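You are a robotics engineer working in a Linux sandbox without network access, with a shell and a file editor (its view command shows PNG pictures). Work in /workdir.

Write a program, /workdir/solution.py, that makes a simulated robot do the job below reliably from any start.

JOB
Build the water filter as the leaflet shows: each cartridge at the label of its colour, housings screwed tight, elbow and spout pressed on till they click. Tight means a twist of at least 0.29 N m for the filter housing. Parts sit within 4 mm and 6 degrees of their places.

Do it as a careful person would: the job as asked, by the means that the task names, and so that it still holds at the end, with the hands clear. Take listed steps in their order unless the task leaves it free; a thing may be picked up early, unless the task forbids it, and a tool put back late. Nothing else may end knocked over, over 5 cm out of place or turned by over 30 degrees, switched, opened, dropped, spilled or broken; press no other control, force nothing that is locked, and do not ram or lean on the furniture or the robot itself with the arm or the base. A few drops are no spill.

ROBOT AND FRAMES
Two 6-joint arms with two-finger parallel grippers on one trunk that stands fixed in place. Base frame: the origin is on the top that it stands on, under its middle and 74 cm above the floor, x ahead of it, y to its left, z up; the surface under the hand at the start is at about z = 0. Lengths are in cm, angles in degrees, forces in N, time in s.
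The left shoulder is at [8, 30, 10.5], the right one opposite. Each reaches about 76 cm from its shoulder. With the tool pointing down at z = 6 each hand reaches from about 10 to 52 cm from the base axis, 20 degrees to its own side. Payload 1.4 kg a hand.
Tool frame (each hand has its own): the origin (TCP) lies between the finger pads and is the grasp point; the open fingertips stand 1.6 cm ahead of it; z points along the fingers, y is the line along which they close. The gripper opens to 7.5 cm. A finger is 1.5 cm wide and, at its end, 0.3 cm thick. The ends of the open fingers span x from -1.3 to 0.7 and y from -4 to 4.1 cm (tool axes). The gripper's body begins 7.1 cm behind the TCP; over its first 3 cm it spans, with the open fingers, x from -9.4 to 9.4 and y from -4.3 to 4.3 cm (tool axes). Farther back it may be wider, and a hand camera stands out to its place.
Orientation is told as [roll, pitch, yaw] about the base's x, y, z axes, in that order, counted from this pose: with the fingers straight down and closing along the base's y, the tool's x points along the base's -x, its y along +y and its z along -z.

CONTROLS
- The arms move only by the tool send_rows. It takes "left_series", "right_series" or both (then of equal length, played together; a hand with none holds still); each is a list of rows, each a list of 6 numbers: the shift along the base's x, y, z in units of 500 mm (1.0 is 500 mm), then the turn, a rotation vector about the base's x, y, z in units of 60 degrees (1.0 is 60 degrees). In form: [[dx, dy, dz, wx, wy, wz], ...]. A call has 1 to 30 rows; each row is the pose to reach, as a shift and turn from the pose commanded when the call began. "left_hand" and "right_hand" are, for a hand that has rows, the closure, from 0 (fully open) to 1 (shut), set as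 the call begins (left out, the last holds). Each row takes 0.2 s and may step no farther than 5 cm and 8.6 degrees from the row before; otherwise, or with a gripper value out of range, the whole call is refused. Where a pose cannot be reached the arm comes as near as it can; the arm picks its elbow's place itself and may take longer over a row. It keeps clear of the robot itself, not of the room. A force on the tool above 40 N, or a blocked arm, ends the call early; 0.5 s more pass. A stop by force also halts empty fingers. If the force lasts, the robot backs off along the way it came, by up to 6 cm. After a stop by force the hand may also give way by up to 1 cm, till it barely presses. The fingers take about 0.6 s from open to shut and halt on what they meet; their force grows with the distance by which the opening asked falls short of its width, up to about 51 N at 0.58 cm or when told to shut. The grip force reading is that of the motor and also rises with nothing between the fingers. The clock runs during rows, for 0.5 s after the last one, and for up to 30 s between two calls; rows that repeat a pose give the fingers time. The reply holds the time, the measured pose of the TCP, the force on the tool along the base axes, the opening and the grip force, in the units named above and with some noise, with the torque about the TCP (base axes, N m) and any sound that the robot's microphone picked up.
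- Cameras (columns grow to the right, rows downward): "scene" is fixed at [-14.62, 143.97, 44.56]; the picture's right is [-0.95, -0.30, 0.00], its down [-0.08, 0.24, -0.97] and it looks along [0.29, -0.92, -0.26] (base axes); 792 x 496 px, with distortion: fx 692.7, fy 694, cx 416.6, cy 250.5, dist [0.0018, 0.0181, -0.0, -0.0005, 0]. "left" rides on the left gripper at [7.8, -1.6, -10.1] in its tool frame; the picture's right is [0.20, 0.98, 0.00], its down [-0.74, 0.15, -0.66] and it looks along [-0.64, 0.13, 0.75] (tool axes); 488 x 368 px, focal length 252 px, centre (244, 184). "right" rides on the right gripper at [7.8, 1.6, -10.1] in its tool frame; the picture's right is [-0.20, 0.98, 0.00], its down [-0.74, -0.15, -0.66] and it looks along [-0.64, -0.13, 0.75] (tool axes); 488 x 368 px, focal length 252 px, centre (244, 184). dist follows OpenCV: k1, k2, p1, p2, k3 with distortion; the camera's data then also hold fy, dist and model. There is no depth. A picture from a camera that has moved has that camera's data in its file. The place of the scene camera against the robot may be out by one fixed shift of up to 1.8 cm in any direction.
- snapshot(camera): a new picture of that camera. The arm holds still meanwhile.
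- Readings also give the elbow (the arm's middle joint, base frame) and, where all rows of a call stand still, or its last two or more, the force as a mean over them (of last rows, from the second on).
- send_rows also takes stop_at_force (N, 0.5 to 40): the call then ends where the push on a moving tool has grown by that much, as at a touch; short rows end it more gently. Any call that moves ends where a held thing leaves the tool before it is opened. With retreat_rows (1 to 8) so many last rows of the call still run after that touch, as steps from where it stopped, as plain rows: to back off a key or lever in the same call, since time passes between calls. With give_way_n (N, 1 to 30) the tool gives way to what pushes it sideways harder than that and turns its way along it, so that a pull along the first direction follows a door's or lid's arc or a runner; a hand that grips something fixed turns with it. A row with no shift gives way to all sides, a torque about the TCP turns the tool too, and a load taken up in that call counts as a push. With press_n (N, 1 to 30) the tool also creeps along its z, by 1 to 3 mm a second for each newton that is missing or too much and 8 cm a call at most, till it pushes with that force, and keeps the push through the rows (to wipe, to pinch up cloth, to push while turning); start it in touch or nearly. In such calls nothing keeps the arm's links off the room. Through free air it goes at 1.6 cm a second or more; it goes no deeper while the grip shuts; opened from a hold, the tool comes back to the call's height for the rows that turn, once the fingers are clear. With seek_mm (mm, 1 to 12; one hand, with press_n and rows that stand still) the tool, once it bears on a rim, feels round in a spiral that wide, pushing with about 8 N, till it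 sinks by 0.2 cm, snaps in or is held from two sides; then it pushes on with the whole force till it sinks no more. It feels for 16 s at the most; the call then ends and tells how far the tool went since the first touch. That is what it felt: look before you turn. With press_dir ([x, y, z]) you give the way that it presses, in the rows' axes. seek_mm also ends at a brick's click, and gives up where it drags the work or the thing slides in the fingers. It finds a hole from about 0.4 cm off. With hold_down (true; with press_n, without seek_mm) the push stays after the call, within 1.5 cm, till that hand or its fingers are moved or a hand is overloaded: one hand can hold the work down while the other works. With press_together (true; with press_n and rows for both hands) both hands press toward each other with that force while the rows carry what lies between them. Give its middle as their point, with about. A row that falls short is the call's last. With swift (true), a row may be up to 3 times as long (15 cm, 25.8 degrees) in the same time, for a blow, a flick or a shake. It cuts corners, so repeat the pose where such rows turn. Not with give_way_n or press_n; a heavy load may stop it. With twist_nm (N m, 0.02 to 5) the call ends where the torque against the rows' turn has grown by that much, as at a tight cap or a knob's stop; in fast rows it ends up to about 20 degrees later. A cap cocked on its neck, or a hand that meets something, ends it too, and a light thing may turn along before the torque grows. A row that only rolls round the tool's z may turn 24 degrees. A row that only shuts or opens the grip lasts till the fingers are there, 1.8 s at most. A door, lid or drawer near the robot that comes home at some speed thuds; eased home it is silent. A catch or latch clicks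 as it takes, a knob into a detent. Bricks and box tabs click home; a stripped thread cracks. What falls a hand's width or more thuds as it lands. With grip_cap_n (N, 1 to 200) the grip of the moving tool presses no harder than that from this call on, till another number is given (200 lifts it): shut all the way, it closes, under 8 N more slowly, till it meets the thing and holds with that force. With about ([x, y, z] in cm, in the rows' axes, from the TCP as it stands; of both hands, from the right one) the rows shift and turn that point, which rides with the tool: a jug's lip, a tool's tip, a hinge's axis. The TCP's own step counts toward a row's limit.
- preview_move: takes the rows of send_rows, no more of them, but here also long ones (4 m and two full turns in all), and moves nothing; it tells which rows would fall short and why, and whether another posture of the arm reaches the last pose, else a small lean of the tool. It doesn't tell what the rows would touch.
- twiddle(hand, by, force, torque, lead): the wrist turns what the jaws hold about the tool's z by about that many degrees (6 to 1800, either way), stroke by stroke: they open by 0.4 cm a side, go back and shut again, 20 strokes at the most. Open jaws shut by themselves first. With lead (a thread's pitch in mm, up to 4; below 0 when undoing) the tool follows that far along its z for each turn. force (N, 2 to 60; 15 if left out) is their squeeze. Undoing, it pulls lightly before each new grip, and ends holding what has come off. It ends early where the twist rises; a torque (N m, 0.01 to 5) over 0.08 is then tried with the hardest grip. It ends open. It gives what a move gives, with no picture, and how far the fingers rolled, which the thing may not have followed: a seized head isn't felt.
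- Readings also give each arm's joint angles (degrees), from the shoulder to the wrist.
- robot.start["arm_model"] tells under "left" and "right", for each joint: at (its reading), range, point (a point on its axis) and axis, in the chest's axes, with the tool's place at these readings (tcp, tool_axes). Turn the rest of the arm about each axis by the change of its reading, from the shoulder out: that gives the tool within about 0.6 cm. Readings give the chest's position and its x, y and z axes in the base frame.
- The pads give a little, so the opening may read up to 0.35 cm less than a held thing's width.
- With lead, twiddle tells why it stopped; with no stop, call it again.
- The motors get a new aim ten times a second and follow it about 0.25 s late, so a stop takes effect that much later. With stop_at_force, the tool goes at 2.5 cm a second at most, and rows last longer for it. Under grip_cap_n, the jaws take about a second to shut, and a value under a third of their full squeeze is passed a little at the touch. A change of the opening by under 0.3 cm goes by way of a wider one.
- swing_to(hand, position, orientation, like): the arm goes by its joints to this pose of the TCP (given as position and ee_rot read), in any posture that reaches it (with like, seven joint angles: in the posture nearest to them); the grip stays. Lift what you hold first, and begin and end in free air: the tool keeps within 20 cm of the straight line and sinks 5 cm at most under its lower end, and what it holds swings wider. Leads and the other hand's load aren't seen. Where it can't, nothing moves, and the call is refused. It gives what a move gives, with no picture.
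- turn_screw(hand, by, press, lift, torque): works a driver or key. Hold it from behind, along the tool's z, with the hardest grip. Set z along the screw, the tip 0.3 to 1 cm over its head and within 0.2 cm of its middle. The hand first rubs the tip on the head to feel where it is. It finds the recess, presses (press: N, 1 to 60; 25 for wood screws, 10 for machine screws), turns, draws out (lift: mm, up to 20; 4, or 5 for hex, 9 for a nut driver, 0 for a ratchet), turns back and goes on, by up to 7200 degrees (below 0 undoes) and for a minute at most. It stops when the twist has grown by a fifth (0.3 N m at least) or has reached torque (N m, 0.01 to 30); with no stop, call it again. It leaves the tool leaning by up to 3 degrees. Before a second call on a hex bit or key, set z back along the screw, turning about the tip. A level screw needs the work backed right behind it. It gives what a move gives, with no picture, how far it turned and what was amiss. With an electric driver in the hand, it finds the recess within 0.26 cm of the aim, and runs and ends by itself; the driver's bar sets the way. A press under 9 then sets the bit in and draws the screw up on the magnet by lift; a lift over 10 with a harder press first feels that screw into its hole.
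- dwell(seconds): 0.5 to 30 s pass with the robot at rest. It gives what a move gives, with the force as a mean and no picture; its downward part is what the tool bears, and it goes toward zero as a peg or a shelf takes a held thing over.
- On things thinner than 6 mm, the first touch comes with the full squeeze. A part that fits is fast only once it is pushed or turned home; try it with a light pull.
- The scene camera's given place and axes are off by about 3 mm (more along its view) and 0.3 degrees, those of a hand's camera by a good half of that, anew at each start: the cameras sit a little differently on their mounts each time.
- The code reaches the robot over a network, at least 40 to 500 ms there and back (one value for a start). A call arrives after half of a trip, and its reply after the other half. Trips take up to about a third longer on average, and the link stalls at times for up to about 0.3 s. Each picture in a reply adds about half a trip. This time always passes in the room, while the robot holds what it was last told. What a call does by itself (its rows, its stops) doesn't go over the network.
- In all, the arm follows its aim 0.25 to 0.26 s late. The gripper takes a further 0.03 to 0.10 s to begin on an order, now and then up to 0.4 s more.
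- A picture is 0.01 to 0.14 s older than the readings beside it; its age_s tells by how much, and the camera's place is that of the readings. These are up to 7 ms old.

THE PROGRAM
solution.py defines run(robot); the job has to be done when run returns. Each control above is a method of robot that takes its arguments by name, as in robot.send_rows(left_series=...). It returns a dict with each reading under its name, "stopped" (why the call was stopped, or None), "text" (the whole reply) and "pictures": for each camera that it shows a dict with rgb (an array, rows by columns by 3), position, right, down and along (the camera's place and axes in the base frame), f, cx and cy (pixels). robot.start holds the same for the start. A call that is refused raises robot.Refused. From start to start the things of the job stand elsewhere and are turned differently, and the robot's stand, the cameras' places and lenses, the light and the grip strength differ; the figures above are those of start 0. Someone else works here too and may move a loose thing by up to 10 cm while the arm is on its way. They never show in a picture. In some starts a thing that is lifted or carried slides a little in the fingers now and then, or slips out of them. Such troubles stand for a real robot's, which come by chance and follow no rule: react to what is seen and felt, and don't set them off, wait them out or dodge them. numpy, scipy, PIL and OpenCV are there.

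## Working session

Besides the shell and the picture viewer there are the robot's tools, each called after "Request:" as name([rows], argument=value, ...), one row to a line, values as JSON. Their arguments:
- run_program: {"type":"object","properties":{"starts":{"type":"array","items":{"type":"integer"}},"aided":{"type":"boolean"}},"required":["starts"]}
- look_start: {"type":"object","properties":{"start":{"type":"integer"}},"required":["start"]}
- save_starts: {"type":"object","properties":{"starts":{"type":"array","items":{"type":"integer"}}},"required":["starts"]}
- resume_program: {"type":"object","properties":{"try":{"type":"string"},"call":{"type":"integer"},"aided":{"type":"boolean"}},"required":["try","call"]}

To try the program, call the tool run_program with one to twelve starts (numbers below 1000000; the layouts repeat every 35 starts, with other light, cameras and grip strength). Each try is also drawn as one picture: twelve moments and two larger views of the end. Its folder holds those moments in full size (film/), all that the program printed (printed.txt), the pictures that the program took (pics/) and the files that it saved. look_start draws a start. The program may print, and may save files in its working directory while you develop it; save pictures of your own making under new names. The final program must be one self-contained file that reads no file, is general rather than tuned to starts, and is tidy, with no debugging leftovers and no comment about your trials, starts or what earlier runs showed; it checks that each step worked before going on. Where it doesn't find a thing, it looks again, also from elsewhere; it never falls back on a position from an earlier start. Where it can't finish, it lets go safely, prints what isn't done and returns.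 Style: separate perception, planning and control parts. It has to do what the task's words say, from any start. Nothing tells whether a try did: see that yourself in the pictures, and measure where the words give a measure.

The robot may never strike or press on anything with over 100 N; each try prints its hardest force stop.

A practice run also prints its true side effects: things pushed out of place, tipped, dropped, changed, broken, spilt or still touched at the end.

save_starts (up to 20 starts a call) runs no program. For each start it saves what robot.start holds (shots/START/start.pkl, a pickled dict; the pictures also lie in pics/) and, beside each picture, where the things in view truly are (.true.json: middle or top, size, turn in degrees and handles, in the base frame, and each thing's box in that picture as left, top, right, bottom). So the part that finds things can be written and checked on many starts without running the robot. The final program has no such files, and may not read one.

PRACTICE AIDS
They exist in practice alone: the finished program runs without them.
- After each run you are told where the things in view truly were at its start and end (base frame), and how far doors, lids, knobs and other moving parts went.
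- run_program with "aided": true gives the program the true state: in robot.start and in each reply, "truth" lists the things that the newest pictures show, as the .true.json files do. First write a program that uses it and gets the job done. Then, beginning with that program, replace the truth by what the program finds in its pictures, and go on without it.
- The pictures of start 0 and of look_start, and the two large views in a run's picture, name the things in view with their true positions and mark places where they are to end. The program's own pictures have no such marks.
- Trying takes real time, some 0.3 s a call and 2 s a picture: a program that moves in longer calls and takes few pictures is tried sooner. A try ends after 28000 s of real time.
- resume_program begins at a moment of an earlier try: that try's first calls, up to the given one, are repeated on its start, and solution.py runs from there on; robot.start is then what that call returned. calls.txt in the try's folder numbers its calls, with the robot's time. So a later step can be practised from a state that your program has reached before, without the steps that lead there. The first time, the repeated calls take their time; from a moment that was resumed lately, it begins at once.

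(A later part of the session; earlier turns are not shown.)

```bash
cd /workdir && cat src/j_task.py
```

```text
from i_control import *
# ======================================================================================
# The job
# ======================================================================================

SQUEEZE = {SEAL: 5, WASHER: 15, CAP: 20, HOUSING: 200, ELBOW: 200, SPOUT: 200, **dict.fromkeys(CARTRIDGES, 30)}
TWIST = 0.62  # N m as read: the 0.29 that count as tight, the joints' friction and a margin
MOST_SETBACKS = 25


class Builder:
    def __init__(self, robot):
        chest, models = np.array(robot.start["chest position"]), robot.start["arm_model"]
        self.arms = [Arm(side, chest + [*models[side]["point"][0][:2], models[side]["point"][1][2]]) for side in SIDES]
        self.world = World(self.arms)
        self.planner = Planner(self.world)
        self.driver = Driver(robot, self.arms)
        self.parked_views = []
        self.move = None

    def build(self):
        """Work through the leaflet. After a setback, put things straight and go on from how they then stand."""
        world, setbacks = self.world, 0
        self.begin()
        for _ in range(8 * len(world.steps)):
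            if not world.open_steps():
                break
            try:
                self.free_hands()
                self.advance(world.open_steps())
            except Setback as setback:
                setbacks += 1
                print(f"Trying again: {setback}.")
                if setbacks > MOST_SETBACKS:
                    raise

    def advance(self, steps):
        world = self.world
        if world.lost_at is not None or {MANIFOLD, *(step.kind for step in steps)} & set(world.missing()):
            self.search()
            if steps != world.open_steps():
                return
        if any(step.part for step in steps):
            self.screw(next(step for step in steps if step.part))
            return
        self.move = world.manifold and self.planner.next_move(steps)
        if not self.move:
            self.search()
            raise Setback(f"no way is found to mount the {steps[0].kind.name}")
        view = self.pick(self.move)
        if self.move.step:
            self.mount(self.move, view)
        else:
            self.put_down(self.move, self.move.target)

    # ---- Getting about ----

    def go(self, arm, joints, opening=None):
        way = self.planner.route(arm, joints, max(arm.opening, opening or 0))
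        self.driver.travel(arm, way, opening, 0.8 if self.world.load(arm) else 1.0)

    def park(self, but=None):
        for arm in self.arms:
            if arm is not but and joint_distance(arm.joints, PARKED) > 5:
                self.go(arm, PARKED)

    def draw_back(self, arm, distance):
        """Back out along the fingers, as far as the arm can."""
        way = arm.reach(arm.pose @ shift(-Z * np.linspace(0.1, distance, 10)[:, None]))
        self.driver.travel(arm, arm.within(way[:max(1, leading(arm.slack(way) > -6))], 1.2), pace=0.5)

    def grips(self, arm, kind, grasp):
        return max(grasp.width * kind.squeezed - 0.7, 0.3) < arm.opening < grasp.width + 0.6

    def free_hands(self):
        """Put back what a hand still holds, and get an empty hand clear of what it has reached for."""
        move = self.move
        if not move:
            return
        arm, thing = move.arm, move.thing
        if thing.host is arm and self.grips(arm, thing.kind, move.grasp):
            self.put_down(move, move.source)
            return
        if thing.host is arm:
            self.world.lose(thing)
        self.move = None
        self.driver.stay(arm, move.grasp.opening)
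        self.draw_back(arm, move.grasp.standoff)

    def finish(self):
        """Leave the hands empty and clear, and tell what isn't done."""
        for action in (self.free_hands, self.free_hands, self.park):
            try:
                action()
            except Setback as setback:
                print(f"While getting clear: {setback}.")
        undone = [f"{step.kind.name} at {step.place}" for step in self.world.steps if not step.done]
        print(f"Not done: {', '.join(undone)}." if undone else "The filter is built.")

    # ---- Looking ----

    def view(self, arm=None):
        return self.world.view(self.driver.picture(arm.side if arm else "scene"), arm)

    def nearest_arms(self, point):
        return sorted(self.arms, key=lambda arm: norm(arm.base - point))

    def tour(self, arms, count, focus=None, earlier=()):
        views, blinkers = [], [view for view in self.parked_views if view.arm in arms]
        for arm, stops in self.planner.lookouts(blinkers, count, focus, earlier).items():
            self.park(but=arm)
            for joints in stops:
                self.go(arm, joints, 0.3)
                views.append(self.view(arm))
        return views

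    def begin(self):
        """Find the board, the arms' errors and all things."""
        world = self.world
        world.board = find_board(self.view())
        for arm in self.arms:
            calibrate_mount(View(self.driver.picture(arm.side), arm))
            self.go(arm, PARKED)
            self.driver.stay(arm, 0.3)
        self.parked_views = [self.view(arm) for arm in self.arms]
        views = self.tour(self.arms, 7)
        calibrate_on_board(world, views)
        world.casts = colour_casts(world, views)
        take_stock(world, views)
        self.search(views)
        world.as_laid_out = False

    def search(self, views=()):
        """Look for what is missing: round the place where it was lost, then everywhere."""
        world, focus, views = self.world, self.world.lost_at, list(views)
        rounds = [(self.arms, 4, None), (self.arms, 4, None)]
        if focus is not None:
            near, far = self.nearest_arms(focus)
            rounds = [([near], 3, focus), ([far], 3, focus)] + rounds
        for arms, count, centre in rounds:
            if views and not world.missing():
                break
            if world.glimpsed_at is not None:
                views += self.tour([self.nearest_arms(world.glimpsed_at)[0]], 2, world.glimpsed_at)
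                take_stock(world, views)
            if not views or world.missing():
                views += self.tour(arms, count, centre, views)
                take_stock(world, views)
        world.uncharted, world.lost_at, world.glimpsed_at = [], None, None

    # ---- Taking and putting ----

    def pick(self, move):
        """Take a thing and lift it. Gives the view of it in the fingers."""
        thing, arm, grasp, driver = move.thing, move.arm, move.grasp, self.driver
        hold = inverse(thing.pose) @ move.source
        self.park(but=arm)
        self.go(arm, self.planner.lead_in(arm, move.source @ grasp.pose, grasp), grasp.opening)
        for backs in ([grasp.standoff - 0.7], [0.7, 0.0]):
            if not sight(self.world, self.view(arm), thing):
                self.world.lose(thing)
                raise Setback(f"the {thing.kind.name} isn't where it was")
            if norm(place_of(thing.pose @ hold - move.source)) > 1.5:
                raise Setback(f"the {thing.kind.name} has moved")
            for back in backs:
                driver.settle(arm, thing.pose @ hold @ grasp.pose @ shift(-Z * back), 0.12 + 0.25 * back)
        move.source = thing.pose @ hold
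        driver.stay(arm, 0.0, grip_cap_n=SQUEEZE[thing.kind])
        if not self.grips(arm, thing.kind, grasp):
            raise Setback(f"the fingers have missed the {thing.kind.name}")
        seat = inverse(arm.pose) @ move.source
        thing.host, thing.seat = arm, shift(-Y * place_of(seat @ grasp.pose)) @ seat
        lift = np.clip(move.step.entry + 1 - self.off_seat(move)[2], 0.5, LIFT) if self.over_seat(move) else LIFT
        driver.glide(arm, shift(Z * lift) @ arm.pose, pace=0.3)
        return self.look_at_load(move)

    def off_seat(self, move):
        """Where a part is, counted from its seat."""
        return place_of(inverse(self.world.manifold.pose @ move.step.seat) @ move.thing.pose)

    def over_seat(self, move):
        return move.step is not None and norm(self.off_seat(move)[:2]) < 3

    def look_at_load(self, move):
        if not self.grips(move.arm, move.thing.kind, move.grasp):
            raise Setback(f"the {move.thing.kind.name} has slipped out")
        view = self.view(move.arm)
        sight_held(self.world, view, move.thing)
        return view

    def let_go(self, move):
        """Open the fingers and back out. Gives the view of the thing that was left."""
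        self.driver.stay(move.arm, move.grasp.opening)
        pose = move.thing.pose
        move.thing.rest_on(self.world.landmark(move.thing.kind, pose), pose)
        self.draw_back(move.arm, move.grasp.standoff)
        self.move = None
        return self.view(move.arm)

    def put_down(self, move, pose):
        thing, arm = move.thing, move.arm
        self.go(arm, arm.within(arm.reach(shift(Z * LIFT) @ pose @ inverse(thing.seat))))
        self.look_at_load(move)
        self.driver.press(arm, shift(-Z * 0.1) @ pose @ inverse(thing.seat))
        if not sight(self.world, self.let_go(move), thing):
            self.world.lose(thing)

    def mount(self, move, view):
        """Bring the part in the fingers into its seat, let go, and see that it sits there."""
        thing, arm, step, world, driver = move.thing, move.arm, move.step, self.world, self.driver
        seat = inverse(world.manifold.pose) @ move.target
        seat[:3, 3] = place_of(step.seat)

        def tool_at(height, aside=(0, 0)):
            return world.manifold.pose @ shift([*aside, height]) @ seat @ inverse(thing.seat)

        def look():
            return sight_assembly(world, self.look_at_load(move))

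        if not self.over_seat(move):
            self.go(arm, self.planner.vantage(view, tool_at(step.entry + HOVER)))
            if not look():
                world.lost_at = world.manifold.middle
                raise Setback("the manifold isn't where it was")
            if norm(place_of(tool_at(step.entry + HOVER) - arm.pose)) > 2:
                self.go(arm, driver.line(arm, tool_at(step.entry + HOVER))[-1])
                look()
        driver.sounds.clear()
        for count in (7, 19, 28):
            for above in (0.9, 0.35):
                driver.settle(arm, tool_at(step.entry + above), 0.15, place_of(thing.seat))
                look()
            sight_line = place_of(inverse(world.manifold.pose @ step.seat) @ arm.pose @ arm.mount)
            if any(self.slide_on(move, tool_at, aside) for aside in trial_offsets(sight_line)[:count]):
                break
        else:
            raise Setback(f"the {thing.kind.name} doesn't go on")
        inspect(world, self.let_go(move), thing, step)
        if not step.part:
            raise Setback(f"the {thing.kind.name} doesn't sit right")

    def slide_on(self, move, tool_at, aside):
        """Lower the part till it is home, and tell whether that worked. If it catches, lift it clear again."""
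        thing, arm, step, driver = move.thing, move.arm, move.step, self.driver
        ring = thing.kind in (SEAL, WASHER)

        def sinks_to(level):
            if self.off_seat(move)[2] > level + 0.25:
                driver.press(arm, tool_at(level, aside))
                if ring:
                    self.look_at_load(move)
            tipped = ring and angle_between(axis_of(thing.pose), axis_of(self.world.manifold.pose)) > 6
            return self.off_seat(move)[2] < level + 0.42 and not tipped

        if any(aside):
            driver.settle(arm, tool_at(step.entry + 0.3, aside), 0.13, place_of(thing.seat), 2)
        if not self.grips(arm, thing.kind, move.grasp):
            raise Setback(f"the {thing.kind.name} has slipped out")
        driver.press(arm, tool_at(step.entry - 0.3, aside))
        if sinks_to(step.entry - 0.9) and sinks_to(1.2):
            driver.press(arm, tool_at(move.grasp.drop or -0.25, aside))
            if ring or thing.kind.round and self.off_seat(move)[2] < 0.42:
                return True
            if not thing.kind.round and self.off_seat(move)[2] < 0.75 and self.click_on(move, tool_at, aside):
                return True
        rise = max(0.6, step.entry + 0.6 + 0.5 * ring - self.off_seat(move)[2])
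        driver.glide(arm, shift(Z * rise) @ arm.pose, pace=0.3)
        if rise > 1.3:
            self.look_at_load(move)
        return False

    def click_on(self, move, tool_at, aside):
        """Press ever harder till the part clicks. Tells whether it has."""
        arm, step, driver = move.arm, move.step, self.driver
        for depth in (0.8, 1.6, 2.6, 3.6, 4.6):
            if not driver.heard("snap", "click"):
                driver.press(arm, tool_at(-depth, aside), 25)
        step.clicked = driver.heard("snap", "click")
        driver.follow(arm, driver.line(arm, shift(Z * 0.05) @ arm.pose))
        return step.clicked

    # ---- Screwing ----

    def screw(self, step):
        """Turn a housing that stands on its thread, stroke by stroke, till it is tight."""
        housing, driver = step.part, self.driver
        arm, grasp, first, last, door = self.planner.strokes(housing)
        wide, turned = grasp.width + 1.3, 0.0

        def tool_at(angle):
            return housing.pose @ turn(Z, angle) @ grasp.pose

        def angle_now():
            middle = (first + last) / 2
            return middle + heading((inverse(tool_at(middle) @ inverse(grasp.pose)) @ arm.pose @ inverse(grasp.pose))[:, 0])

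        def arc(angles):
            return arm.reach(housing.pose @ turn(Z, angles) @ inverse(housing.pose) @ arm.pose)

        self.park(but=arm)
        self.go(arm, arm.reach(tool_at(door) @ shift(-4 * Z)), wide)
        inspect(self.world, self.view(arm), housing, step)
        if not step.part:
            raise Setback("the housing doesn't stand on its thread")
        self.move = Move(housing, arm, grasp, housing.pose, housing.pose, 0.0)
        driver.glide(arm, tool_at(door))
        while not step.tight:
            if turned > 8 * 360:
                raise Setback("the housing doesn't get tight")
            driver.travel(arm, arm.reach(tool_at(np.linspace(angle_now(), first, 20))))
            driver.settle(arm, tool_at(first), 0.25)
            driver.stay(arm, 0.0, grip_cap_n=SQUEEZE[HOUSING])
            if not self.grips(arm, HOUSING, grasp):
                raise Setback("the fingers have missed the housing")
            share = np.linspace(0, 1, int((first - last) / (7 if turned < 600 else 4.5)) + 2)[1:]
            sinking = shift(-Z * (np.minimum(3 * share, 0.4) + share * THREAD_PITCH * (first - last) / 360)[:, None])
            if driver.wind(arm, arm.reach(sinking @ arm.tool(arc(share * (last - first)))), twist_nm=0.4):
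                for _ in range(7):
                    driver.wind(arm, arc([-1, -2, -2, -2]))
                    step.tight = driver.torque(arm) @ axis_of(housing.pose) > TWIST
                    if step.tight:
                        break
            turned += first - angle_now()
            housing.seat[2, 3] = max(TIGHT_FOOT, housing.seat[2, 3] - THREAD_PITCH * (first - angle_now()) / 360)
            driver.follow(arm, driver.line(arm, shift(Z * 0.02) @ arm.pose), wide)
        driver.travel(arm, arm.reach(tool_at(np.linspace(angle_now(), door, 20))))
        self.draw_back(arm, 4)
        self.move = None
        inspect(self.world, self.view(arm), housing, step)


def run(robot):
    builder = Builder(robot)
    try:
        builder.build()
    except Setback as setback:
        print(f"Giving up: {setback}.")
    builder.finish()
```

```bash
cd /workdir && cat src/d_parts.py src/e_world.py src/g_track.py
```

```text
from c2_atlas import *
# ======================================================================================
# The things of the job. A part's frame lies in the middle of its foot, with z up its axis.
# ======================================================================================


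@dataclass(eq=False)
class Kind:
    name: str
    radius: float
    height: float
    contours: list
    solids: list
    round: bool = True
    may_lie: bool = False
    clarity: float = 1.0  # the share of its contours that shows at best
    squeezed: float = 1.0  # the least share of its width that it keeps between the fingers

    def held_contours(self, opening):
        """Between the fingers a soft part is squeezed, and a white one lies in their shade."""
        if not self.round:
            return [replace(contour, contrast=None) for contour in self.contours]
        share = np.clip((opening + 0.12) / (2 * self.radius), self.squeezed, 1)
        return self.contours if share == 1 else [Squeezed(c, share, c.contrast) for c in self.contours]


BOARD_TOP, REST_TOP = 0.7, 1.42
SEAL_RESTS, WASHER_RESTS = grid((-10.0, -0.5, 9.0), [23.5]), grid([9.5], (-7.5, 0.0, 7.5))
BOSSES, BOSS_TOP, SPIGOT_TOP = (-8.4, 0.0, 8.4), 1.72, 3.65
INLET, OUTLET, PORT_TOP, STEM_TOP = -14.3, 14.3, 0.22, 1.9
MANIFOLD_DEPTH = 3.2
LABELS = [grid((x - 3.37, x + 3.37), (-4.68, -3.32), [0.02]) for x in BOSSES]


def board_kind():
    """The drying board with its rests for seals and washers; its frame lies on the table under its middle."""
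    corners = rounded_rectangle(15.5, 41.0, 2.0, BOARD_TOP)
    order = cv2.convexHull(corners[:, :2].astype(np.float32), returnPoints=False)[:, 0]
    solids = [block([-15.5, -41, -100], [15.5, 41, BOARD_TOP], 2.0)]
    for rests, half in ((SEAL_RESTS, 3.4), (WASHER_RESTS, 1.8)):
        solids += [block([x - half, y - 0.6, -2], [x + half, y + 0.6, REST_TOP]) for x, y in rests]
    border = Border(polyline(corners[np.append(order, order[0])], 0.7), BLUER, 0.3)
    return Kind("board", 41.0, BOARD_TOP, [border], solids, round=False)


def easel_kind():
    """The leaflet on its stand; its frame lies in the middle of the card's lower edge."""
    lean = turn(Y, 29)
    card = Silhouette(carry(lean, grid([0], np.linspace(-21, 21, 15), np.linspace(0.2, 30, 11))), LIGHTER)
    solids = [block([-0.7, -21.5, 0], [2, 21.5, 31]).moved(lean), block([4, -21.5, 0], [20, 21.5, 6])]
    return Kind("easel", 21.0, 27.0, [card], solids, round=False)


def manifold_kind():
    """Its frame lies in the middle of its top face; x runs from IN to OUT, and the labels lie toward -y."""
    body = []
    for inset, z in ((0.27, 0), (0.08, -0.08), (0, -0.27), (0, -2.8)):
        body += [rounded_rectangle(16.5 - inset, 5.2 - inset, 1.8 - inset, z),
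                 grid(np.linspace(-14, 14, 15), (inset - 5.2, 5.2 - inset), [z])]
    bosses = [lathe([(2.38, 0), (2.38, 1.57), (2.23, BOSS_TOP)], (x, 0)) for x in BOSSES]
    pegs = [lathe([(0.535, BOSS_TOP), (0.535, 3.41), (0.33, 3.62)], (x, 0)) for x in BOSSES]
    pegs += [lathe([(0.455, PORT_TOP), (0.455, 1.74), (0.335, 1.89)], (x, 0)) for x in (INLET, OUTLET)]
    ports = [lathe([(1.2, 0), (1.2, PORT_TOP)], (x, 0)) for x in (INLET, OUTLET)]
    upright = tuple(bosses + pegs)
    contours = [Silhouette(np.vstack(body), LIGHTER, 0.5, upright)]
    contours += [Silhouette(c, DARKER, 1.0, tuple(u for u in upright if u is not c)) for c in bosses + ports]
    contours += [Silhouette(c, contrast, 1.0, upright) for c, contrast in zip(LABELS, (YELLOWER, DARKER, YELLOWER))]
    contours += [Silhouette(c, None, 0.4) for c in pegs]
    solids = [block([-16.5, -5.2, -MANIFOLD_DEPTH], [16.5, 5.2, 0], 1.8)]
    solids += [post(2.38, 0, BOSS_TOP, x) for x in BOSSES] + [post(0.54, 0, SPIGOT_TOP, x) for x in BOSSES]
    solids += [post(0.46, 0, STEM_TOP, x) for x in (INLET, OUTLET)]
    return Kind("manifold", 17.0, SPIGOT_TOP, contours, solids, round=False)


def seal_kind():
    ring = circle(2.7, 0.25, count=10)
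    return Kind("seal", 2.9, 0.5, [Tube(circle(2.645, 0.25), 0.26, DARKER)],
                [rod(a, b, 0.3) for a, b in zip(ring, np.roll(ring, 1, 0))], squeezed=0.5)


def washer_kind():
    contours = [Silhouette(lathe([(1.26, 0), (1.39, 0.13), (1.39, 0.33), (1.26, 0.46)]), REDDER),
                Rim(0.62, 0.43, (-1, 0), (1, 0), REDDER, 0.3)]
    return Kind("washer", 1.4, 0.45, contours, [post(1.4, 0, 0.45)])


def cartridge_kind(colour, contrast):
    contours = [Silhouette(lathe([(1.84, 0), (1.9, 0.06), (1.9, 7.94), (1.84, 8)]))]
    for end, out in ((0.0, -1), (8.0, 1)):
        contours += [Rim(1.9, end - 0.74 * out, (0, out), (1, 0), contrast),
                     Rim(1.84, end, (1, 0), (0, out), contrast, 0.5), Rim(0.64, end, (1, 0), (0, out), DARKER, 0.3)]
    return Kind(f"{colour} cartridge", 1.9, 8.0, contours, [post(1.9, 0, 8)], may_lie=True)


def cap_kind():
    return Kind("cap", 2.3, 1.8, [Silhouette(lathe([(2.275, 0.04), (2.275, 1.24), (1.85, 1.72)]), GREENER)],
                [post(2.3, 0, 1.8)])


def housing_kind():
    """It is clear, so its blue foot and ribs show from inside as well."""
    ribs, outside, inside = (lathe([(2.85, 8.8), (2.85, 10.7)]),), 0.5 * BLUER + 0.15 * DARKER, 0.7 * (BLUER + DARKER)
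    contours = [Tube(polyline([1.6 * Z, 8.6 * Z], 0.35), 2.85, None, 0.5),
                Rim(2.78, 0.08, (1, -1), (1, 0), outside), Rim(2.78, 1.32, (0, 1), (1, 0), outside),
                Rim(2.78, 8.74, (0, -1), (1, 0), outside), Rim(2.78, 10.62, (0, 1), (1, 0), outside),
                Rim(2.77, -0.1, (-1, -1), (-1, 0), inside, 0.4, ribs),
                Rim(2.77, 1.38, (1, 1), (-1, 0), inside, 0.5, ribs), Rim(2.76, 10.61, (1, 1), (-1, 0.3), inside, 0.4)]
    return Kind("housing", 2.85, 11.4, contours, [post(2.85, 0, 11.4)], may_lie=True, clarity=0.75)


def elbow_kind():
    """Its side port points along -x."""
    sideways = shift([0, 0, 2.35]) @ turn(Y, -90)
    flange, body = lathe([(1.17, 0), (1.17, 0.5)]), lathe([(0.96, 0.5), (0.96, 3.0), (0.6, 3.38)])
    port = carry(sideways, lathe([(0.77, 0.5), (0.77, 2.05)]))
    collet = carry(sideways, lathe([(0.61, 2.05), (0.61, 2.31)]))
    contours = [Rim(1.17, 0.5, (1, -1), (0.2, 1), LIGHTER, 0.5, (body, port, collet)),
                Rim(1.14, 0.05, (1, -1), (1, 0), None, 0.4, (port, collet)),
                Silhouette(body, LIGHTER, 1.0, (flange, port, collet)),
                Silhouette(port, LIGHTER, 1.0, (flange, body, collet)),
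                Placed(Rim(0.61, 2.31, (1, 0), (-1, 0.4)), sideways, BLUER, 0.4),
                Placed(Rim(0.63, 2.05, (1, -1), (1, 0.4)), sideways, BLUER, 0.25),
                Placed(Rim(0.61, 2.31, (0, 1), (0.5, -1)), sideways, BLUER, 0.2, (body, port))]
    return Kind("elbow", 1.2, 3.4, contours, [post(1.15, 0, 3.4), rod([0, 0, 2.35], [-2.3, 0, 2.35], 0.8)], round=False)


def spout_kind():
    """Its neck bends toward -y."""
    neck = np.insert([(0, 4.2), (0, 9.45), (-0.43, 10.82), (-1.42, 11.84), (-2.8, 12.14), (-4.27, 12.0),
                      (-5.44, 10.97), (-5.62, 9.45), (-5.8, 8.3)], 0, 0, 1)
    flange, hub = lathe([(1.91, 0), (1.91, 0.08), (1.25, 0.9)]), lathe([(1.25, 0.9), (1.25, 2.75), (0.62, 3.62)])
    contours = [Tube(polyline(neck, 0.4), 0.36), Silhouette(flange, LIGHTER, 1.0, (hub,)),
                Silhouette(hub, None, 0.5, (flange, lathe([(0.4, 3), (0.4, 10)])))]
    bones = np.vstack([[0, 0, 3], neck[1::2], [0, -5.8, 7.7]])
    solids = [post(1.9, 0, 0.9), post(1.3, 0, 3.6)] + [rod(a, b, 0.7) for a, b in itertools.pairwise(bones)]
    return Kind("spout", 1.9, 12.7, contours, solids, round=False, clarity=0.9)


BOARD, EASEL, MANIFOLD, SEAL, WASHER = board_kind(), easel_kind(), manifold_kind(), seal_kind(), washer_kind()
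CAP, HOUSING, ELBOW, SPOUT = cap_kind(), housing_kind(), elbow_kind(), spout_kind()
CARTRIDGES = (cartridge_kind("cream", YELLOWER), cartridge_kind("black", DARKER), cartridge_kind("orange", YELLOWER))


THREAD_PITCH, TIGHT_FOOT = 0.25, 0.5


@dataclass(eq=False)
class Step:
    """A part's seat on the manifold, how far above it the part begins to slide on, and how far the step has got."""
    kind: Kind
    place: str
    seat: np.ndarray
    entry: float
    part: object = None
    clicked: bool = False
    tight: bool = False

    @property
    def done(self):
        return self.part is not None and (self.tight or self.kind is not HOUSING)


def leaflet():
    """The stages of the leaflet in their order, each a list of steps that may be taken in any order."""
    def row(kinds, foot, top):
        return [Step(kind, f"station {i + 1}", shift([x, 0, foot]), top - foot)
                for i, (kind, x) in enumerate(zip(kinds, BOSSES))]

    return [row(3 * [SEAL], 0.0, BOSS_TOP), row(3 * [WASHER], 1.78, SPIGOT_TOP), row(CARTRIDGES, 2.26, SPIGOT_TOP),
            row(3 * [CAP], 9.5, 10.3), row(3 * [HOUSING], 1.15, 11.3),
            [Step(ELBOW, "IN", shift([INLET, 0, 0.3]), STEM_TOP - 0.3)],
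            [Step(SPOUT, "OUT", shift([OUTLET, 0, 0.3]), STEM_TOP - 0.3)]]
from d_parts import *
# ======================================================================================
# Perception 3: what is known of the workplace
# ======================================================================================


TALLEST = 14.5  # no loose thing stands higher


class Setback(Exception):
    """Something didn't go as planned."""


@dataclass(eq=False)
class Thing:
    """A thing and what it rests on: a landmark of its own, the manifold or an arm."""
    kind: Kind
    host: object
    seat: np.ndarray = field(default_factory=lambda: np.eye(4))

    @property
    def pose(self):
        return self.host.pose @ self.seat

    @property
    def middle(self):
        return place_of(self.pose @ shift(Z * self.kind.height / 2))

    def solids(self):
        pose = self.pose
        return [solid.moved(pose) for solid in self.kind.solids]

    def rest_on(self, host, pose):
        self.host, self.seat = host, inverse(host.pose) @ pose


def leash(kind, pose, spread):
    """A tether that also keeps a round thing from spinning, which no picture would show."""
    return tether(pose, spread) + np.diag([0, 0, 0, 0, 0, 100.0 * kind.round])


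def adrift(kind, pose):
    """A landmark for a thing of which it isn't known what it rests on."""
    return Landmark(pose, pose, leash(kind, pose, [2, 2, 0.4, 8, 8, 20]))


class World:
    def __init__(self, arms):
        self.arms = arms
        self.atlas = Atlas(arms)
        self.board = None
        self.easel = None
        self.manifold = None
        self.things = []
        self.uncharted = [block([-200, -200, 0], [200, 200, TALLEST])]  # where things may stand unseen
        self.as_laid_out = True  # no part can have fallen yet
        self.lost_at = None
        self.glimpsed_at = None  # where a missing thing has shown in one view only
        self.casts = {}  # the board's hue in each hand's camera
        self.stages = leaflet()
        self.steps = [step for stage in self.stages for step in stage]

    def open_steps(self):
        """What is left of the first stage that isn't done."""
        left = ([step for step in stage if not step.done] for stage in self.stages)
        return next(filter(None, left), [])

    def missing(self):
        """The kind of each thing whose place isn't known."""
        needed = Counter([MANIFOLD] + [step.kind for step in self.steps])
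        return list((needed - Counter(thing.kind for thing in self.things)).elements())

    def lose(self, thing):
        self.things.remove(thing)
        self.lost_at = thing.middle
        self.uncharted = [post(14, 0, min(thing.kind.height + 2, TALLEST)).moved(shift(thing.middle * [1, 1, 0]))]

    def load(self, arm):
        return next((thing for thing in self.things if thing.host is arm), None)

    def loose(self, kind=None):
        return [thing for thing in self.things
                if isinstance(thing.host, Landmark) and thing is not self.manifold and kind in (None, thing.kind)]

    def fixtures(self):
        """The walls, the table's edges and the leaflet on its stand, which lie round the board, and the robot's stand."""
        room = [block([37.5, -200, 0], [80, 200, 200]), block([-200, -100, 0], [200, -58.5, 200]),
                block([-200, 60, 0], [200, 200, 5])]
        easels = [self.easel.pose] if self.easel else self.board.pose @ shift(grid([18.5], (-7, 7), [0]))
        return ([solid.moved(self.board.pose) for solid in room] + stand_solids(self.arms)
                + [solid.moved(pose) for solid in EASEL.solids for pose in easels])

    def furniture(self):
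        return [block([-200, -200, -20], [200, 200, 0])] + self.board.solids() + self.fixtures() + self.uncharted

    def floor(self, points):
        """The height of the table, the board or one of its rests under each point."""
        heights = np.zeros(points.shape[:-1])
        for solid, top in zip(self.board.solids(), [BOARD_TOP] + 6 * [REST_TOP]):
            heights[solid.distance(points * [1, 1, 0]) < 0] = top
        return heights

    def over_manifold(self, points):
        """Which points lie on or above the manifold's top face."""
        return self.manifold.solids()[0].distance(points * [1, 1, 0] + Z * (self.manifold.pose[2, 3] - 1.5)) < 0

    def rests(self, kind, pose, doubt=0.4):
        """How a part that stands at about this pose may rest: on the board, leaning on its edge, or on the table."""
        below = place_of(pose) * [1, 1, 0] - 50 * Z
        beyond, *probes = self.board.solids()[0].distance(below + 0.01 * np.array([0 * Z, X, Y, Z]))
        upright = shift(place_of(pose) * [1, 1, 0]) @ swing(axis_of(pose), Z) @ turn(turn_of(pose))
        poses = []
        if beyond < doubt:
            heights = self.floor(below + lathe([(0.3, 0), (kind.radius / 2, 0)])).reshape(2, -1).clip(BOARD_TOP)
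            poses += [shift(Z * height) @ upright for height in sorted({heights[0].min(), heights.max()})]
        if -doubt < beyond < kind.radius + doubt:
            sine = min(BOARD_TOP / (kind.radius + np.clip(beyond, 0, kind.radius)), 0.5)
            lean = turn(np.cross(Z, unit(probes - beyond)), np.degrees(np.arcsin(sine)))
            poses.append(shift(Z * kind.radius * sine) @ about(place_of(upright), lean) @ upright)
        return poses + [upright] * int(beyond > kind.radius - doubt)

    def landmark(self, kind, pose):
        """A landmark for a thing seen at this pose. Where the ground tells its height and tilt, they are kept to."""
        if kind is MANIFOLD or kind.may_lie and lying(pose):
            up, feet, rise = Z, grid((-16, 16), (-5, 5), [0]), MANIFOLD_DEPTH
            if lying(pose):
                up, feet, rise = axis_of(pose) * [1, 1, 0], grid([0], [0], np.arange(-0.5, kind.height + 1)), kind.radius
            level = about(place_of(pose), swing(axis_of(pose), up)) @ pose
            heights = self.floor(carry(level, feet))
            level[2, 3] = heights[0] + rise
            rests = [] if np.ptp(heights) else [level]
        else:
            rests = self.rests(kind, pose)
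        rest = min(rests, default=None,
                   key=lambda rest: angle_between(axis_of(rest), axis_of(pose)) + 3 * abs(rest[2, 3] - pose[2, 3]))
        if rest is None or pose[2, 3] > rest[2, 3] + 1.0 or angle_between(axis_of(rest), axis_of(pose)) > 12:
            return adrift(kind, pose)
        height, tilt = (0.2, 4) if len(rests) > 1 else (0.1, 1.5) if 0.6 < rest[2, 2] < 0.999 else (0.04, 0.3)
        return Landmark(pose, rest, leash(kind, rest, [2, 2, height, tilt, tilt, 20]))

    def view(self, picture, arm=None):
        """The view of a picture just taken, with what the robot hides in it."""
        view = View(picture, arm)
        others = [other for other in self.arms if other is not arm]
        solids = stand_solids(self.arms) + [solid for other in others for solid in other.solids(other.joints)]
        view.blocked = view.cover([solid.cloud() for solid in solids + (arm.solids(arm.joints)[:1] if arm else [])])
        view.blocked |= view.cover([piece for each in self.arms for piece in each.gripper()], 5)
        return view

    def hidden_by_load(self, view):
        load = self.load(view.arm)
        tool = view.arm.tool(view.joints)
        return view.cover([solid.moved(tool @ load.seat).cloud() for solid in load.kind.solids] if load else [], 3)

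    def hidden(self, view, target):
        """The mask of what other things may hide of the target."""
        def covers(thing):
            if target in (self.manifold, self.board) or thing.host is view.arm:
                return True
            if target.host is view.arm or thing is target.host:
                return False
            if norm((thing.middle - target.middle)[:2]) < 1.5:
                return thing.kind is HOUSING or target.kind is not HOUSING and thing.middle[2] > target.middle[2]
            return norm((thing.middle - view.eye)[:2]) < norm((target.middle - view.eye)[:2])

        mask = view.cover([solid.cloud() for thing in self.things if thing is not target and covers(thing)
                           for solid in thing.solids()], 3)
        if target.kind is SEAL and target.host is self.manifold:
            mask |= view.cover([carry(target.pose, circle(2.38, BOSS_TOP))])
        return mask
from f_detect import *
# ======================================================================================
# Perception 5: following known things from picture to picture
# ======================================================================================


def convincing(fit, kind):
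    enough = 10 if kind is not MANIFOLD else 25 if fit.support > 0.8 else 60
    return fit.support > 0.5 * kind.clarity and fit.count > enough


def refit(world, view, thing, pose, stiffness, candidates):
    """Fit a thing near a pose; if that fits badly, also from the best-looking of some other poses."""
    def better(new, old):
        return new if new.count > 1.1 * old.count and new.support > old.support + 0.06 else old

    contours = thing.kind.held_contours(thing.host.opening) if isinstance(thing.host, Arm) else thing.kind.contours
    hidden = world.hidden(view, thing)
    fit = fit_body([view], contours, pose, stiffness, [hidden])
    fit = better(fit_body([view], contours, pose, stiffness, [hidden], reaches=(14, 10, 7, 4, 3, 2)), fit)
    if fit.traces and fit.support < 0.7 * thing.kind.clarity and len(candidates):
        for i in np.argsort(-rank_poses(view, contours, pose, candidates, hidden))[:3]:
            other = fit_body([view], contours, candidates[i], stiffness, [hidden])
            if other.support > fit.support + 0.12:
                fit = better(other, fit)
    return fit


def around(pose, distance, count=15):
    steps = np.linspace(-distance, distance, count)
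    return shift(grid(steps, steps, [0])) @ pose


def sight(world, view, thing):
    """Look for a resting thing near its known place. If it is seen, its pose becomes the one that this view tells."""
    mark = thing.host
    view.refresh()
    doubt = mark.covariance + inverse(leash(thing.kind, mark.pose, [0.25, 0.25, 0.12, 0.3, 0.3, 0.5]))
    fit = refit(world, view, thing, mark.pose, inverse(doubt), around(mark.pose, 1.5))
    if not convincing(fit, thing.kind):
        return None
    step = step_of(inverse(mark.pose) @ fit.pose)
    if step @ inverse(doubt) @ step > 5:
        mark = world.landmark(thing.kind, fit.pose)
    in_camera = inverse(view.pose) @ fit.pose
    world.atlas.note(mark, view, fit)
    world.atlas.adjust()
    view.refresh()
    thing.rest_on(mark, view.pose @ in_camera)
    return fit


def sight_assembly(world, view):
    """Look for the manifold or, where it doesn't show, for the parts that stand on it. Tells whether it was seen."""
    manifold = world.manifold
    if sight(world, view, manifold):
        return True
    weight, pull = np.eye(3) / 0.2 ** 2, np.zeros(3)
    for thing in world.things:
        if thing.host is manifold and thing.middle[2] > manifold.middle[2] + 2:
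            fit = refit(world, view, thing, thing.pose, leash(thing.kind, thing.pose, [0.3, 0.3, 0.2, 1, 1, 1]), [])
            if convincing(fit, thing.kind):
                axes = fit.pose[:3, :3]
                own = inverse(axes @ inverse(fit.information[:3, :3] + np.eye(3)) @ axes.T + np.eye(3) * 0.06 ** 2)
                weight, pull = weight + own, pull + own @ place_of(fit.pose - thing.pose)
    manifold.rest_on(manifold.host, shift(np.linalg.solve(weight, pull)) @ manifold.pose)
    return pull.any()


def sight_held(world, view, thing):
    """Find how a thing sits in the fingers."""
    across = unit(np.cross(Y, axis_of(thing.seat)))
    grip = frame(across, np.cross(axis_of(thing.seat), across), axis_of(thing.seat), [0, 0, 0])
    stiffness = leash(thing.kind, inverse(grip) @ thing.seat, [0.3, 0.25, 0.08, 1.0, 2.0, 3.0])
    view.refresh()
    view = copy.copy(view)
    view.blocked = view.cover(view.arm.gripper(before_load=True), 2)
    slides = nudge(grid(np.linspace(-1, 1, 9), [0], np.linspace(-0.5, 1.5, 9), [0], np.linspace(-24, 24, 13), [0]))
    fit = refit(world, view, thing, thing.pose, stiffness, view.arm.pose @ slides @ thing.seat)
    if not convincing(fit, thing.kind):
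        return None
    thing.rest_on(view.arm, fit.pose)
    return fit


def sits_in(world, pose, step):
    """Whether a part at this pose is in the step's seat."""
    off = inverse(world.manifold.pose @ step.seat) @ pose
    askew = angle_between(axis_of(off), Z) if step.kind.round else norm(turn_of(off))
    return norm(off[:2, 3]) < 0.5 and -1.2 < off[2, 3] < 0.4 and askew < 6 and (step.clicked or step.kind.round)


def ways_to_catch(step):
    """The poses, counted from its seat, in which a part may hang on what it should slide over: level, or cocked."""
    round_about = turn(Z, np.arange(0, 360, 45))
    cocked = shift(Z * (step.entry - step.kind.radius * 0.27)) @ turn(Y, 18)
    return np.vstack([[shift(Z * step.entry)], round_about @ cocked @ inverse(round_about)])


def inspect(world, view, thing, step):
    """See whether a part sits in its seat. It then rests on the manifold; if not, it is loose, or lost."""
    step.part = None
    if thing.host is not world.manifold:
        thing.host, thing.seat = world.manifold, step.seat.copy()
    sight_assembly(world, view)
    expected, stiffness = thing.pose, leash(thing.kind, thing.pose, [0.15, 0.15, 0.2, 2, 2, 4])
    fit = refit(world, view, thing, expected, stiffness, [])
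    if fit.support < 0.75 * thing.kind.clarity:
        hidden = [world.hidden(view, thing) * (thing.kind is not SEAL)]
        for pose in expected @ ways_to_catch(step):
            other = fit_body([view], thing.kind.contours, pose, stiffness / 4, hidden)
            if other.support > max(fit.support + 0.1, 0.7 * thing.kind.clarity) and other.count > fit.count:
                fit = other
    if not convincing(fit, thing.kind):
        world.lose(thing)
    elif sits_in(world, fit.pose, step):
        step.part = thing
    else:
        thing.rest_on(world.landmark(thing.kind, fit.pose), fit.pose)


def chart(world, views, things):
    """Add what the views show of these resting things to the atlas."""
    marks = [thing.host for thing in things]
    earlier = [sighting for sighting in world.atlas.sightings
               if sighting.landmark not in marks or all(sighting.joints is not view.joints for view in views)]
    for reaches in ((6, 4, 3), (3, 2)):
        world.atlas.sightings = list(earlier)
        for view, thing in itertools.product(views, things):
            mark = thing.host
            if norm(thing.middle - view.eye) > 55 or view.depth(thing.middle) < 5:
                continue
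            if thing.kind is not MANIFOLD and not view.shows(view.project(thing.middle)):
                continue
            doubt = mark.covariance + inverse(leash(thing.kind, mark.pose, [0.3, 0.3, 0.2, 0.5, 0.5, 0.5]))
            fit = fit_body([view], thing.kind.contours, mark.pose, inverse(doubt), [world.hidden(view, thing)],
                           reaches=reaches)
            if convincing(fit, thing.kind):
                world.atlas.note(mark, view, fit)
        world.atlas.adjust((8, 4, 2, 2))
        for view in views:
            view.refresh()
    for thing in things:
        thing.seat = np.eye(4)
```

```bash
cd /workdir && cat src/g2_find.py src/f_detect.py
```

```text
from g_track import *
# ======================================================================================
# Perception 6: finding things anywhere on the table
# ======================================================================================


def ramp(values, start, end):
    return np.clip((values - start) / (end - start), 0, 1)


def colour_maps(world, view):
    """How much each pixel looks like each colour, judged against the board under the same light."""
    logs = np.log(view.rgb + 10)
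    ground = view.project(carry(world.board.pose, grid(range(-30, 31, 2), range(-56, 57, 2), [0])))
    light = logs.mean(2)
    light -= np.median(np.append(pick(light, ground[view.shows(ground)]), np.median(light)))
    red, _, blue = np.moveaxis(logs - logs[..., 1:2] - world.casts[view.arm], 2, 0)
    grey = ramp(np.maximum(np.abs(red), np.abs(blue + 0.01)), 0.16, 0.08)
    return {"white": ramp(light, 0.12, 0.3) * grey, "black": ramp(light, -0.35, -0.7) * grey,
            "cream": ramp(light, 0.0, 0.25) * ramp(blue, -0.27, -0.2),
            "orange": ramp(blue, -0.5, -0.7), "green": ramp(red, -0.15, -0.35) * ramp(blue, -0.1, -0.25),
            "red": ramp(red + blue, 0.15, 0.4), "blue": np.sqrt(ramp(blue - red, 0.04, 0.4)),
            "shiny": ramp(cv2.morphologyEx(light, cv2.MORPH_GRADIENT, np.ones((3, 3))), 0.06, 0.2) * grey}


MARKINGS = {  # points of each thing that show a colour
    MANIFOLD: {"white": grid(np.linspace(-15, 15, 8), (-2, 4), [0]), "orange": grid((6, 8.4, 10.8), [-4], [0]),
               "black": grid((-2.5, 0, 2.5), [-4], [0])},
    HOUSING: {"blue": lathe([(2.6, 0.7), (2.6, 9.8)], count=10)},
    **{kind: {kind.name.split()[0]: lathe([(1.2, 1.8), (1.2, 4), (1.2, 6.2)], count=6)} for kind in CARTRIDGES},
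    CAP: {"green": circle(1.8, 1.0, count=10)}, WASHER: {"red": circle(1.0, 0.25, count=8)},
    SEAL: {"black": circle(2.65, 0.25, count=16)}, SPOUT: {"shiny": lathe([(1.6, 0.4), (0.9, 3.1)], count=8)},
    ELBOW: {"white": grid((0, -1.2), [0], [2.35])}}


def stances(kind):
    """The ways in which a thing may rest on even ground with its middle over the origin: standing, and lying."""
    if kind is MANIFOLD:
        return [shift(Z * MANIFOLD_DEPTH) @ turn(Z, np.arange(0, 360, 5))]
    if kind in (SEAL, WASHER):
        return [shift([0 * Z, (REST_TOP - BOARD_TOP) * Z])]
    laid = turn(Z, np.arange(0, 180, 15)) @ shift(Z * kind.radius) @ turn(Y, 90) @ shift(-Z * kind.height / 2)
    return [turn(Z, np.arange(0, 360, 10) if kind is ELBOW else [0])] + [laid] * kind.may_lie


def falls(kind):
    """The ways in which a part may come to rest after a fall, with its markings over the origin."""
    poses = turn(Z, np.arange(0, 360, 30))[:, None] @ turn(Y, [20, 40, 65, 90] + [115] * (kind is HOUSING))
    poses = np.vstack([*poses, turn(Y, [0, 180] if kind in (CAP, HOUSING) else [0])])
    if not kind.round:
        poses = np.vstack(turn(Z, np.arange(0, 360, 15))[:, None] @ turn(X if kind is ELBOW else Y, [0, -95, 95]))
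    shape = [solid.cloud() for solid in kind.solids] + [circle(kind.radius, 0)]
    offsets = carry(poses, np.vstack(list(MARKINGS[kind].values()))).mean(1)
    offsets[:, 2] = carry(poses, np.vstack(shape))[..., 2].min(1)
    return shift(-offsets) @ poses


class Space:
    """The space over the table as small cubes, and the colours that some views show in them."""
    SIZE = 0.5

    def __init__(self, world, views):
        self.world, self.views = world, views
        self.maps = [{name: np.uint8(255 * image) for name, image in colour_maps(world, view).items()} for view in views]
        x, y, _ = place_of(world.board.pose)
        self.ground = np.stack(np.meshgrid(np.arange(-4, x + 38, self.SIZE), np.arange(y - 60, y + 62, self.SIZE), 0.0,
                                           indexing="ij"), -1)[:, :, 0]
        self.ground[..., 2] = np.minimum(world.floor(self.ground), BOARD_TOP)
        self.free = np.min([solid.distance(self.ground + 2 * Z) for solid in world.fixtures()], 0) > 0.5
        self.levels = np.arange(0.25, 13, self.SIZE)
        self.shape = (len(self.levels), *self.free.shape)
        self.sight = [self.sighted(view) for view in views]

    def sighted(self, view):
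        """The running numbers of the cubes that a view shows from near enough, and those of their pixels."""
        numbers = np.zeros(self.shape, np.int32)
        for layer, level in zip(numbers, self.levels):
            cubes = self.ground + Z * level
            pixels = view.project(cubes)
            seen = view.shows(pixels) & (norm(cubes - view.eye) < 65)
            layer[:] = np.where(seen, np.round(pixels) @ [1, view.size[0]], -1)
        seen = np.flatnonzero(numbers >= 0).astype(np.int32)
        return seen, numbers.ravel()[seen]

    def votes(self, colour, masks):
        """For each cube, the share of the views in which it has this colour."""
        total, count = np.zeros((2, np.prod(self.shape)), np.float32)
        for maps, mask, (cubes, pixels) in zip(self.maps, masks, self.sight):
            image = np.float32(maps[colour]) / 255
            patches = cv2.dilate(image, np.ones((3, 3))) - 0.8 * cv2.blur(image, (91, 91))
            total[cubes] += (np.maximum(patches, 0) * (1 - mask)).ravel()[pixels]
            count[cubes] += (1 - mask).ravel()[pixels]
        return (total / (count + 0.7)).reshape(self.shape)

    def colouring(self, thing):
        """The share of a thing's markings that show their colours."""
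        shares = [0.0]
        for view, maps in zip(self.views, self.maps):
            for colour, points in MARKINGS[thing.kind].items() if showing([view], thing) else []:
                pixels = view.project(carry(thing.pose, points))
                shares += list(pick(maps[colour], pixels[view.shows(pixels, self.world.hidden(view, thing))]) / 255)
        return np.mean(shares)

    def candidates(self, kind, count, fallen):
        """The poses at which a thing's markings find most of their colours, with that share."""
        world, ground = self.world, self.ground.copy()
        known = [world.easel] + [thing for thing in world.things if kind is not MANIFOLD]
        clouds = {thing: [solid.cloud() for solid in thing.solids()] for thing in known}
        if fallen:
            ground[world.over_manifold(ground), 2] = world.manifold.pose[2, 3]
            if kind not in (CARTRIDGES[0], ELBOW):
                clouds[world.manifold] = [carry(world.manifold.pose, label) for label in LABELS]
        masks = [view.cover(itertools.chain(*clouds.values()), 2) for view in self.views]
        votes = {colour: self.votes(colour, masks) / len(MARKINGS[kind]) for colour in MARKINGS[kind]}
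        taken = [norm((ground - thing.middle)[..., :2]) < thing.kind.radius for thing in world.loose()]
        free, found = self.free & ~np.any(taken, 0), []
        for poses in shift([0 * Z, BOSS_TOP * Z])[:, None] @ falls(kind) if fallen else stances(kind):
            merit = np.zeros((len(poses), *self.shape[1:]), np.float32)
            for colour, points in MARKINGS[kind].items():
                for own, offsets in zip(merit, np.round(carry(poses, points) / self.SIZE - 0.5 * Z).astype(int)):
                    for x, y, z in offsets:
                        own += np.roll(votes[colour][np.clip(z, 0, self.shape[0] - 1)], (-x, -y), (0, 1)) / len(points)
            best, merit = merit.argmax(0), merit.max(0) * free
            for _ in range(count):
                at = np.unravel_index(merit.argmax(), merit.shape)
                found.append((merit[at], shift(ground[at]) @ poses[best[at]]))
                merit[norm((ground - ground[at])[..., :2]) < min(kind.radius + 1.5, 5)] = 0
        return found


def showing(views, thing):
    """The views that show a thing from near enough."""
    corners = np.vstack([solid.cloud() for solid in thing.solids()])
    return [view for view in views
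            if norm(thing.middle - view.eye) < 60 and view.shows(view.project(corners)).mean() > 0.2]


def fit_all(world, views, thing, spread, reaches=(5, 3, 2)):
    """Fit a thing to all views that show it."""
    views = showing(views, thing)
    return fit_body(views, thing.kind.contours, thing.pose, leash(thing.kind, thing.pose, spread),
                    [world.hidden(view, thing) for view in views], reaches=reaches)


def standings(world, kind, pose):
    """What a thing seen at about this pose may truly be: turned round, or leaning on the board's edge."""
    middle = carry(pose, [Z * kind.height / 2])[0]
    yaws = {ELBOW: range(0, 360, 30), SPOUT: range(0, 360, 15), HOUSING: (0, 180) if lying(pose) else [0]}
    rests = [pose] if kind is MANIFOLD or lying(pose) else world.rests(kind, pose, 1.5)
    for rest, yaw in itertools.product(rests, yaws.get(kind, [0])):
        start = rest if kind is SPOUT else shift((middle - carry(rest, [Z * kind.height / 2])[0]) * [1, 1, 0]) @ rest
        yield about(middle, turn(Z, yaw)) @ start if lying(pose) else start @ turn(Z, yaw)


def examine(world, views, kind, pose, fallen):
    """The best fit of a thing whose markings show at about this pose."""
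    thing = Thing(kind, world.landmark(kind, pose))
    views = showing(views, thing)
    masks = [world.hidden(view, thing) for view in views]
    guesses = standings(world, kind, pose)
    if fallen:
        guesses = falls(kind)
        guesses = shift(place_of(pose - guesses[norm(turn_of(guesses @ inverse(pose))).argmin()])) @ guesses
    starts, fits = [], []
    for guess in guesses:
        trials = around(guess, 1.5, 11)
        merit = sum((rank_poses(view, kind.contours, guess, trials, mask) for view, mask in zip(views, masks)),
                    np.zeros(len(trials)))
        starts.append((merit.max(), trials[merit.argmax()]))
    for _, start in sorted(starts, key=lambda pair: -pair[0])[:12]:
        for reaches in ((6, 4), (3, 2)):
            mark = adrift(kind, start) if fallen else world.landmark(kind, start)
            fit = fit_body(views, kind.contours, mark.expected, mark.stiffness, masks, start, reaches)
            start = fit.pose
        fits.append(fit)
    return max(fits, key=lambda fit: fit.count * fit.support)


def find_easel(world, views):
    """The leaflet's stand, which is behind the board."""
    easel = Thing(EASEL, world.board, shift([19, 0, 0]))
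    trials = shift(grid(np.arange(-3, 3.1, 0.4), np.arange(-12, 12.1, 0.4), [0])) @ easel.pose
    merit = sum(rank_poses(view, EASEL.contours, easel.pose, trials, whole=True) for view in views)
    easel.rest_on(world.board, trials[merit.argmax()])
    fit = fit_body(views, EASEL.contours, easel.pose, tether(easel.pose, [1, 1, 0.1, 0.3, 0.3, 2]))
    easel.rest_on(world.board, fit.pose)
    return easel


def is_gone(world, views, thing):
    fit = fit_all(world, views, thing, [0.3, 0.3, 0.15, 1, 1, 2])
    return fit.support < 0.25 * thing.kind.clarity and sum(outline.weights.sum() for _, outline in fit.traces) > 40


def take_stock(world, views):
    """Check what is known against some views, and find in them what is missing."""
    world.easel = world.easel or find_easel(world, views)
    world.glimpsed_at = None
    space = Space(world, views)
    if not world.manifold or is_gone(world, views, world.manifold):
        mounted = [thing for thing in world.things if thing.host is world.manifold]
        world.things = [thing for thing in world.things if thing not in mounted and thing is not world.manifold]
        found = discover(world, space, MANIFOLD)
        if not found:
            world.things += mounted
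            return
        world.manifold = found[0]
        for thing in mounted:
            thing.host = world.manifold
        world.things += mounted
    world.things = [thing for thing in world.things if thing is world.manifold or not is_gone(world, views, thing)]
    for step in world.steps:
        if step.part and step.part not in world.things:
            step.part, step.tight, step.clicked = None, False, False
    for step in world.open_steps():
        if step.kind in world.missing() and not step.part and world.lost_at is not None:
            thing = Thing(step.kind, world.manifold, step.seat.copy())
            fit = fit_all(world, views, thing, [0.15, 0.15, 0.2, 2, 2, 4])
            if fit.support > 0.55 * step.kind.clarity and fit.count > 15 and sits_in(world, fit.pose, step):
                step.part = thing
                world.things.append(thing)
    for least in (0.3, 0.13):
        for kind in MARKINGS:
            discover(world, space, kind, least)
        chart(world, views, [world.manifold] + world.loose())
        if not world.missing():
            break
        space = Space(world, views)


def discover(world, space, kind, least=0.13):
    """Add the missing things of a kind whose colours and outline, taken together, show at least so well."""
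    wanted, rated = world.missing().count(kind), []
    if not wanted:
        return []
    cases = [False] if world.as_laid_out or kind is MANIFOLD else [False, True]
    candidates = [(*pair, fallen) for fallen in cases for pair in space.candidates(kind, wanted + 3, fallen)]
    for colouring, pose, fallen in sorted(candidates, key=lambda candidate: -candidate[0]):
        if sum(rating > 0.8 * colouring for rating, _ in rated) >= wanted or colouring < least:
            break
        fit = examine(world, space.views, kind, pose, fallen)
        thing = Thing(kind, world.landmark(kind, fit.pose))
        rating = colouring * (1.25 * fit.support / kind.clarity - 0.25)
        twins = [pair for pair in rated if norm(pair[1].middle - thing.middle) < 1.7 * kind.radius]
        if fit.witnesses < 2:
            if fit.witnesses and rating > least and world.glimpsed_at is None:
                world.glimpsed_at = thing.middle
        elif rating > max([least] + [other for other, _ in twins]):
            rated = [pair for pair in rated if pair not in twins] + [(rating, thing)]
    found = [thing for _, thing in sorted(rated, key=lambda pair: -pair[0])[:wanted]]
    world.things += found
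    return found
from e_world import *
# ======================================================================================
# Perception 4: finding things
# ======================================================================================


def find_board(view):
    """The drying board in a picture of the scene camera, by its border and the rings on its rests; or None."""
    rings = [Silhouette(circle(2.9, REST_TOP + 0.2, at), DARKER, 0.5) for at in SEAL_RESTS]
    rings += [Silhouette(circle(1.4, REST_TOP + 0.2, at), REDDER) for at in WASHER_RESTS]
    candidates = shift(grid(np.arange(20, 50, 0.6), np.arange(-45, 45, 0.6), [0]))
    merit = np.zeros(len(candidates))
    for y in (-30, 0, 30):
        near = np.abs(candidates[:, 1, 3] - y) <= 15
        merit[near] = sum(rank_poses(view, contours, shift([35, y, 0]), candidates[near], whole=True)
                          for contours in (BOARD.contours, rings))
    pose = candidates[merit.argmax()]
    fit = fit_body([view], BOARD.contours + rings, pose, tether(pose, [1, 1, 0.5, 0.1, 0.1, 0.2]))
    if fit.support < 0.2:
        return None
    pose = shift(place_of(fit.pose) * [1, 1, 0])
    return Thing(BOARD, Landmark(pose, pose, tether(pose, [1.5, 1.5, 0.02, 0.02, 0.02, 0.3])))


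def calibrate_mount(view):
    """Find how a hand's camera sits on its mount from where it shows the open fingers."""
    arm = view.arm
    outline = polyline(FINGER_OUTLINE, 0.3) + Y * arm.opening / 2
    fingers = [Border(carry(inverse(arm.mount), (outline * [1, way, 1])[::-way]), DARKER) for way in (-1, 1)]
    fit = fit_body([view], fingers, view.pose, tether(np.eye(4), [0.15, 0.15, 0.25, 0.17, 0.17, 0.17]),
                   reaches=(14, 10, 7, 4, 3, 2))
    if fit.support > 0.5:
        arm.mount = arm.mount @ inverse(fit.pose) @ view.pose


def calibrate_on_board(world, views):
    """Find the arms' errors from how the board's border lies in the hands' pictures."""
    board, atlas = world.board, world.atlas
    for arm in world.arms:
        own = [view for view in views if view.arm is arm]
        rng = np.random.default_rng(0)
        mean, spread = arm.errors, Arm.ERROR_SPREAD
        for blur in (9, 7, 5, 4, 3):
            trials = mean + spread * rng.standard_normal((500, len(mean)))
            merit = sum(rank_poses(view, BOARD.contours, board.pose, blur=blur, whole=True,
                                   candidates=view.pose @ inverse(arm.tool(view.joints, trials) @ arm.mount) @ board.pose)
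                        for view in own)
            best = trials[np.argsort(-merit)[:25]]
            mean, spread = best.mean(0), best.std(0)
        arm.errors = mean
    earlier = list(atlas.sightings)
    for reach in (10, 7, 5, 3):
        atlas.sightings = list(earlier)
        for view in views:
            view.refresh()
            fit = fit_body([view], BOARD.contours, board.pose, tether(board.pose, np.full(6, 0.1 * reach)),
                           reaches=(reach, 0.7 * reach))
            if fit.count > 5:
                atlas.note(board.host, view, fit)
        atlas.adjust((10, 4, 2))
    for view in views:
        view.refresh()


def colour_casts(world, views):
    """The hue in which each hand's camera shows the grey board."""
    samples = {arm: [] for arm in world.arms}
    for view in views:
        pixels = view.project(carry(world.board.pose, grid(range(-14, 15), range(-40, 41), [BOARD_TOP])))
        logs = np.log(pick(view.rgb, pixels[view.shows(pixels)]) + 10)
        samples[view.arm].append(logs - logs[:, 1:2])
    return {arm: np.median(np.vstack(own), 0) for arm, own in samples.items()}
```

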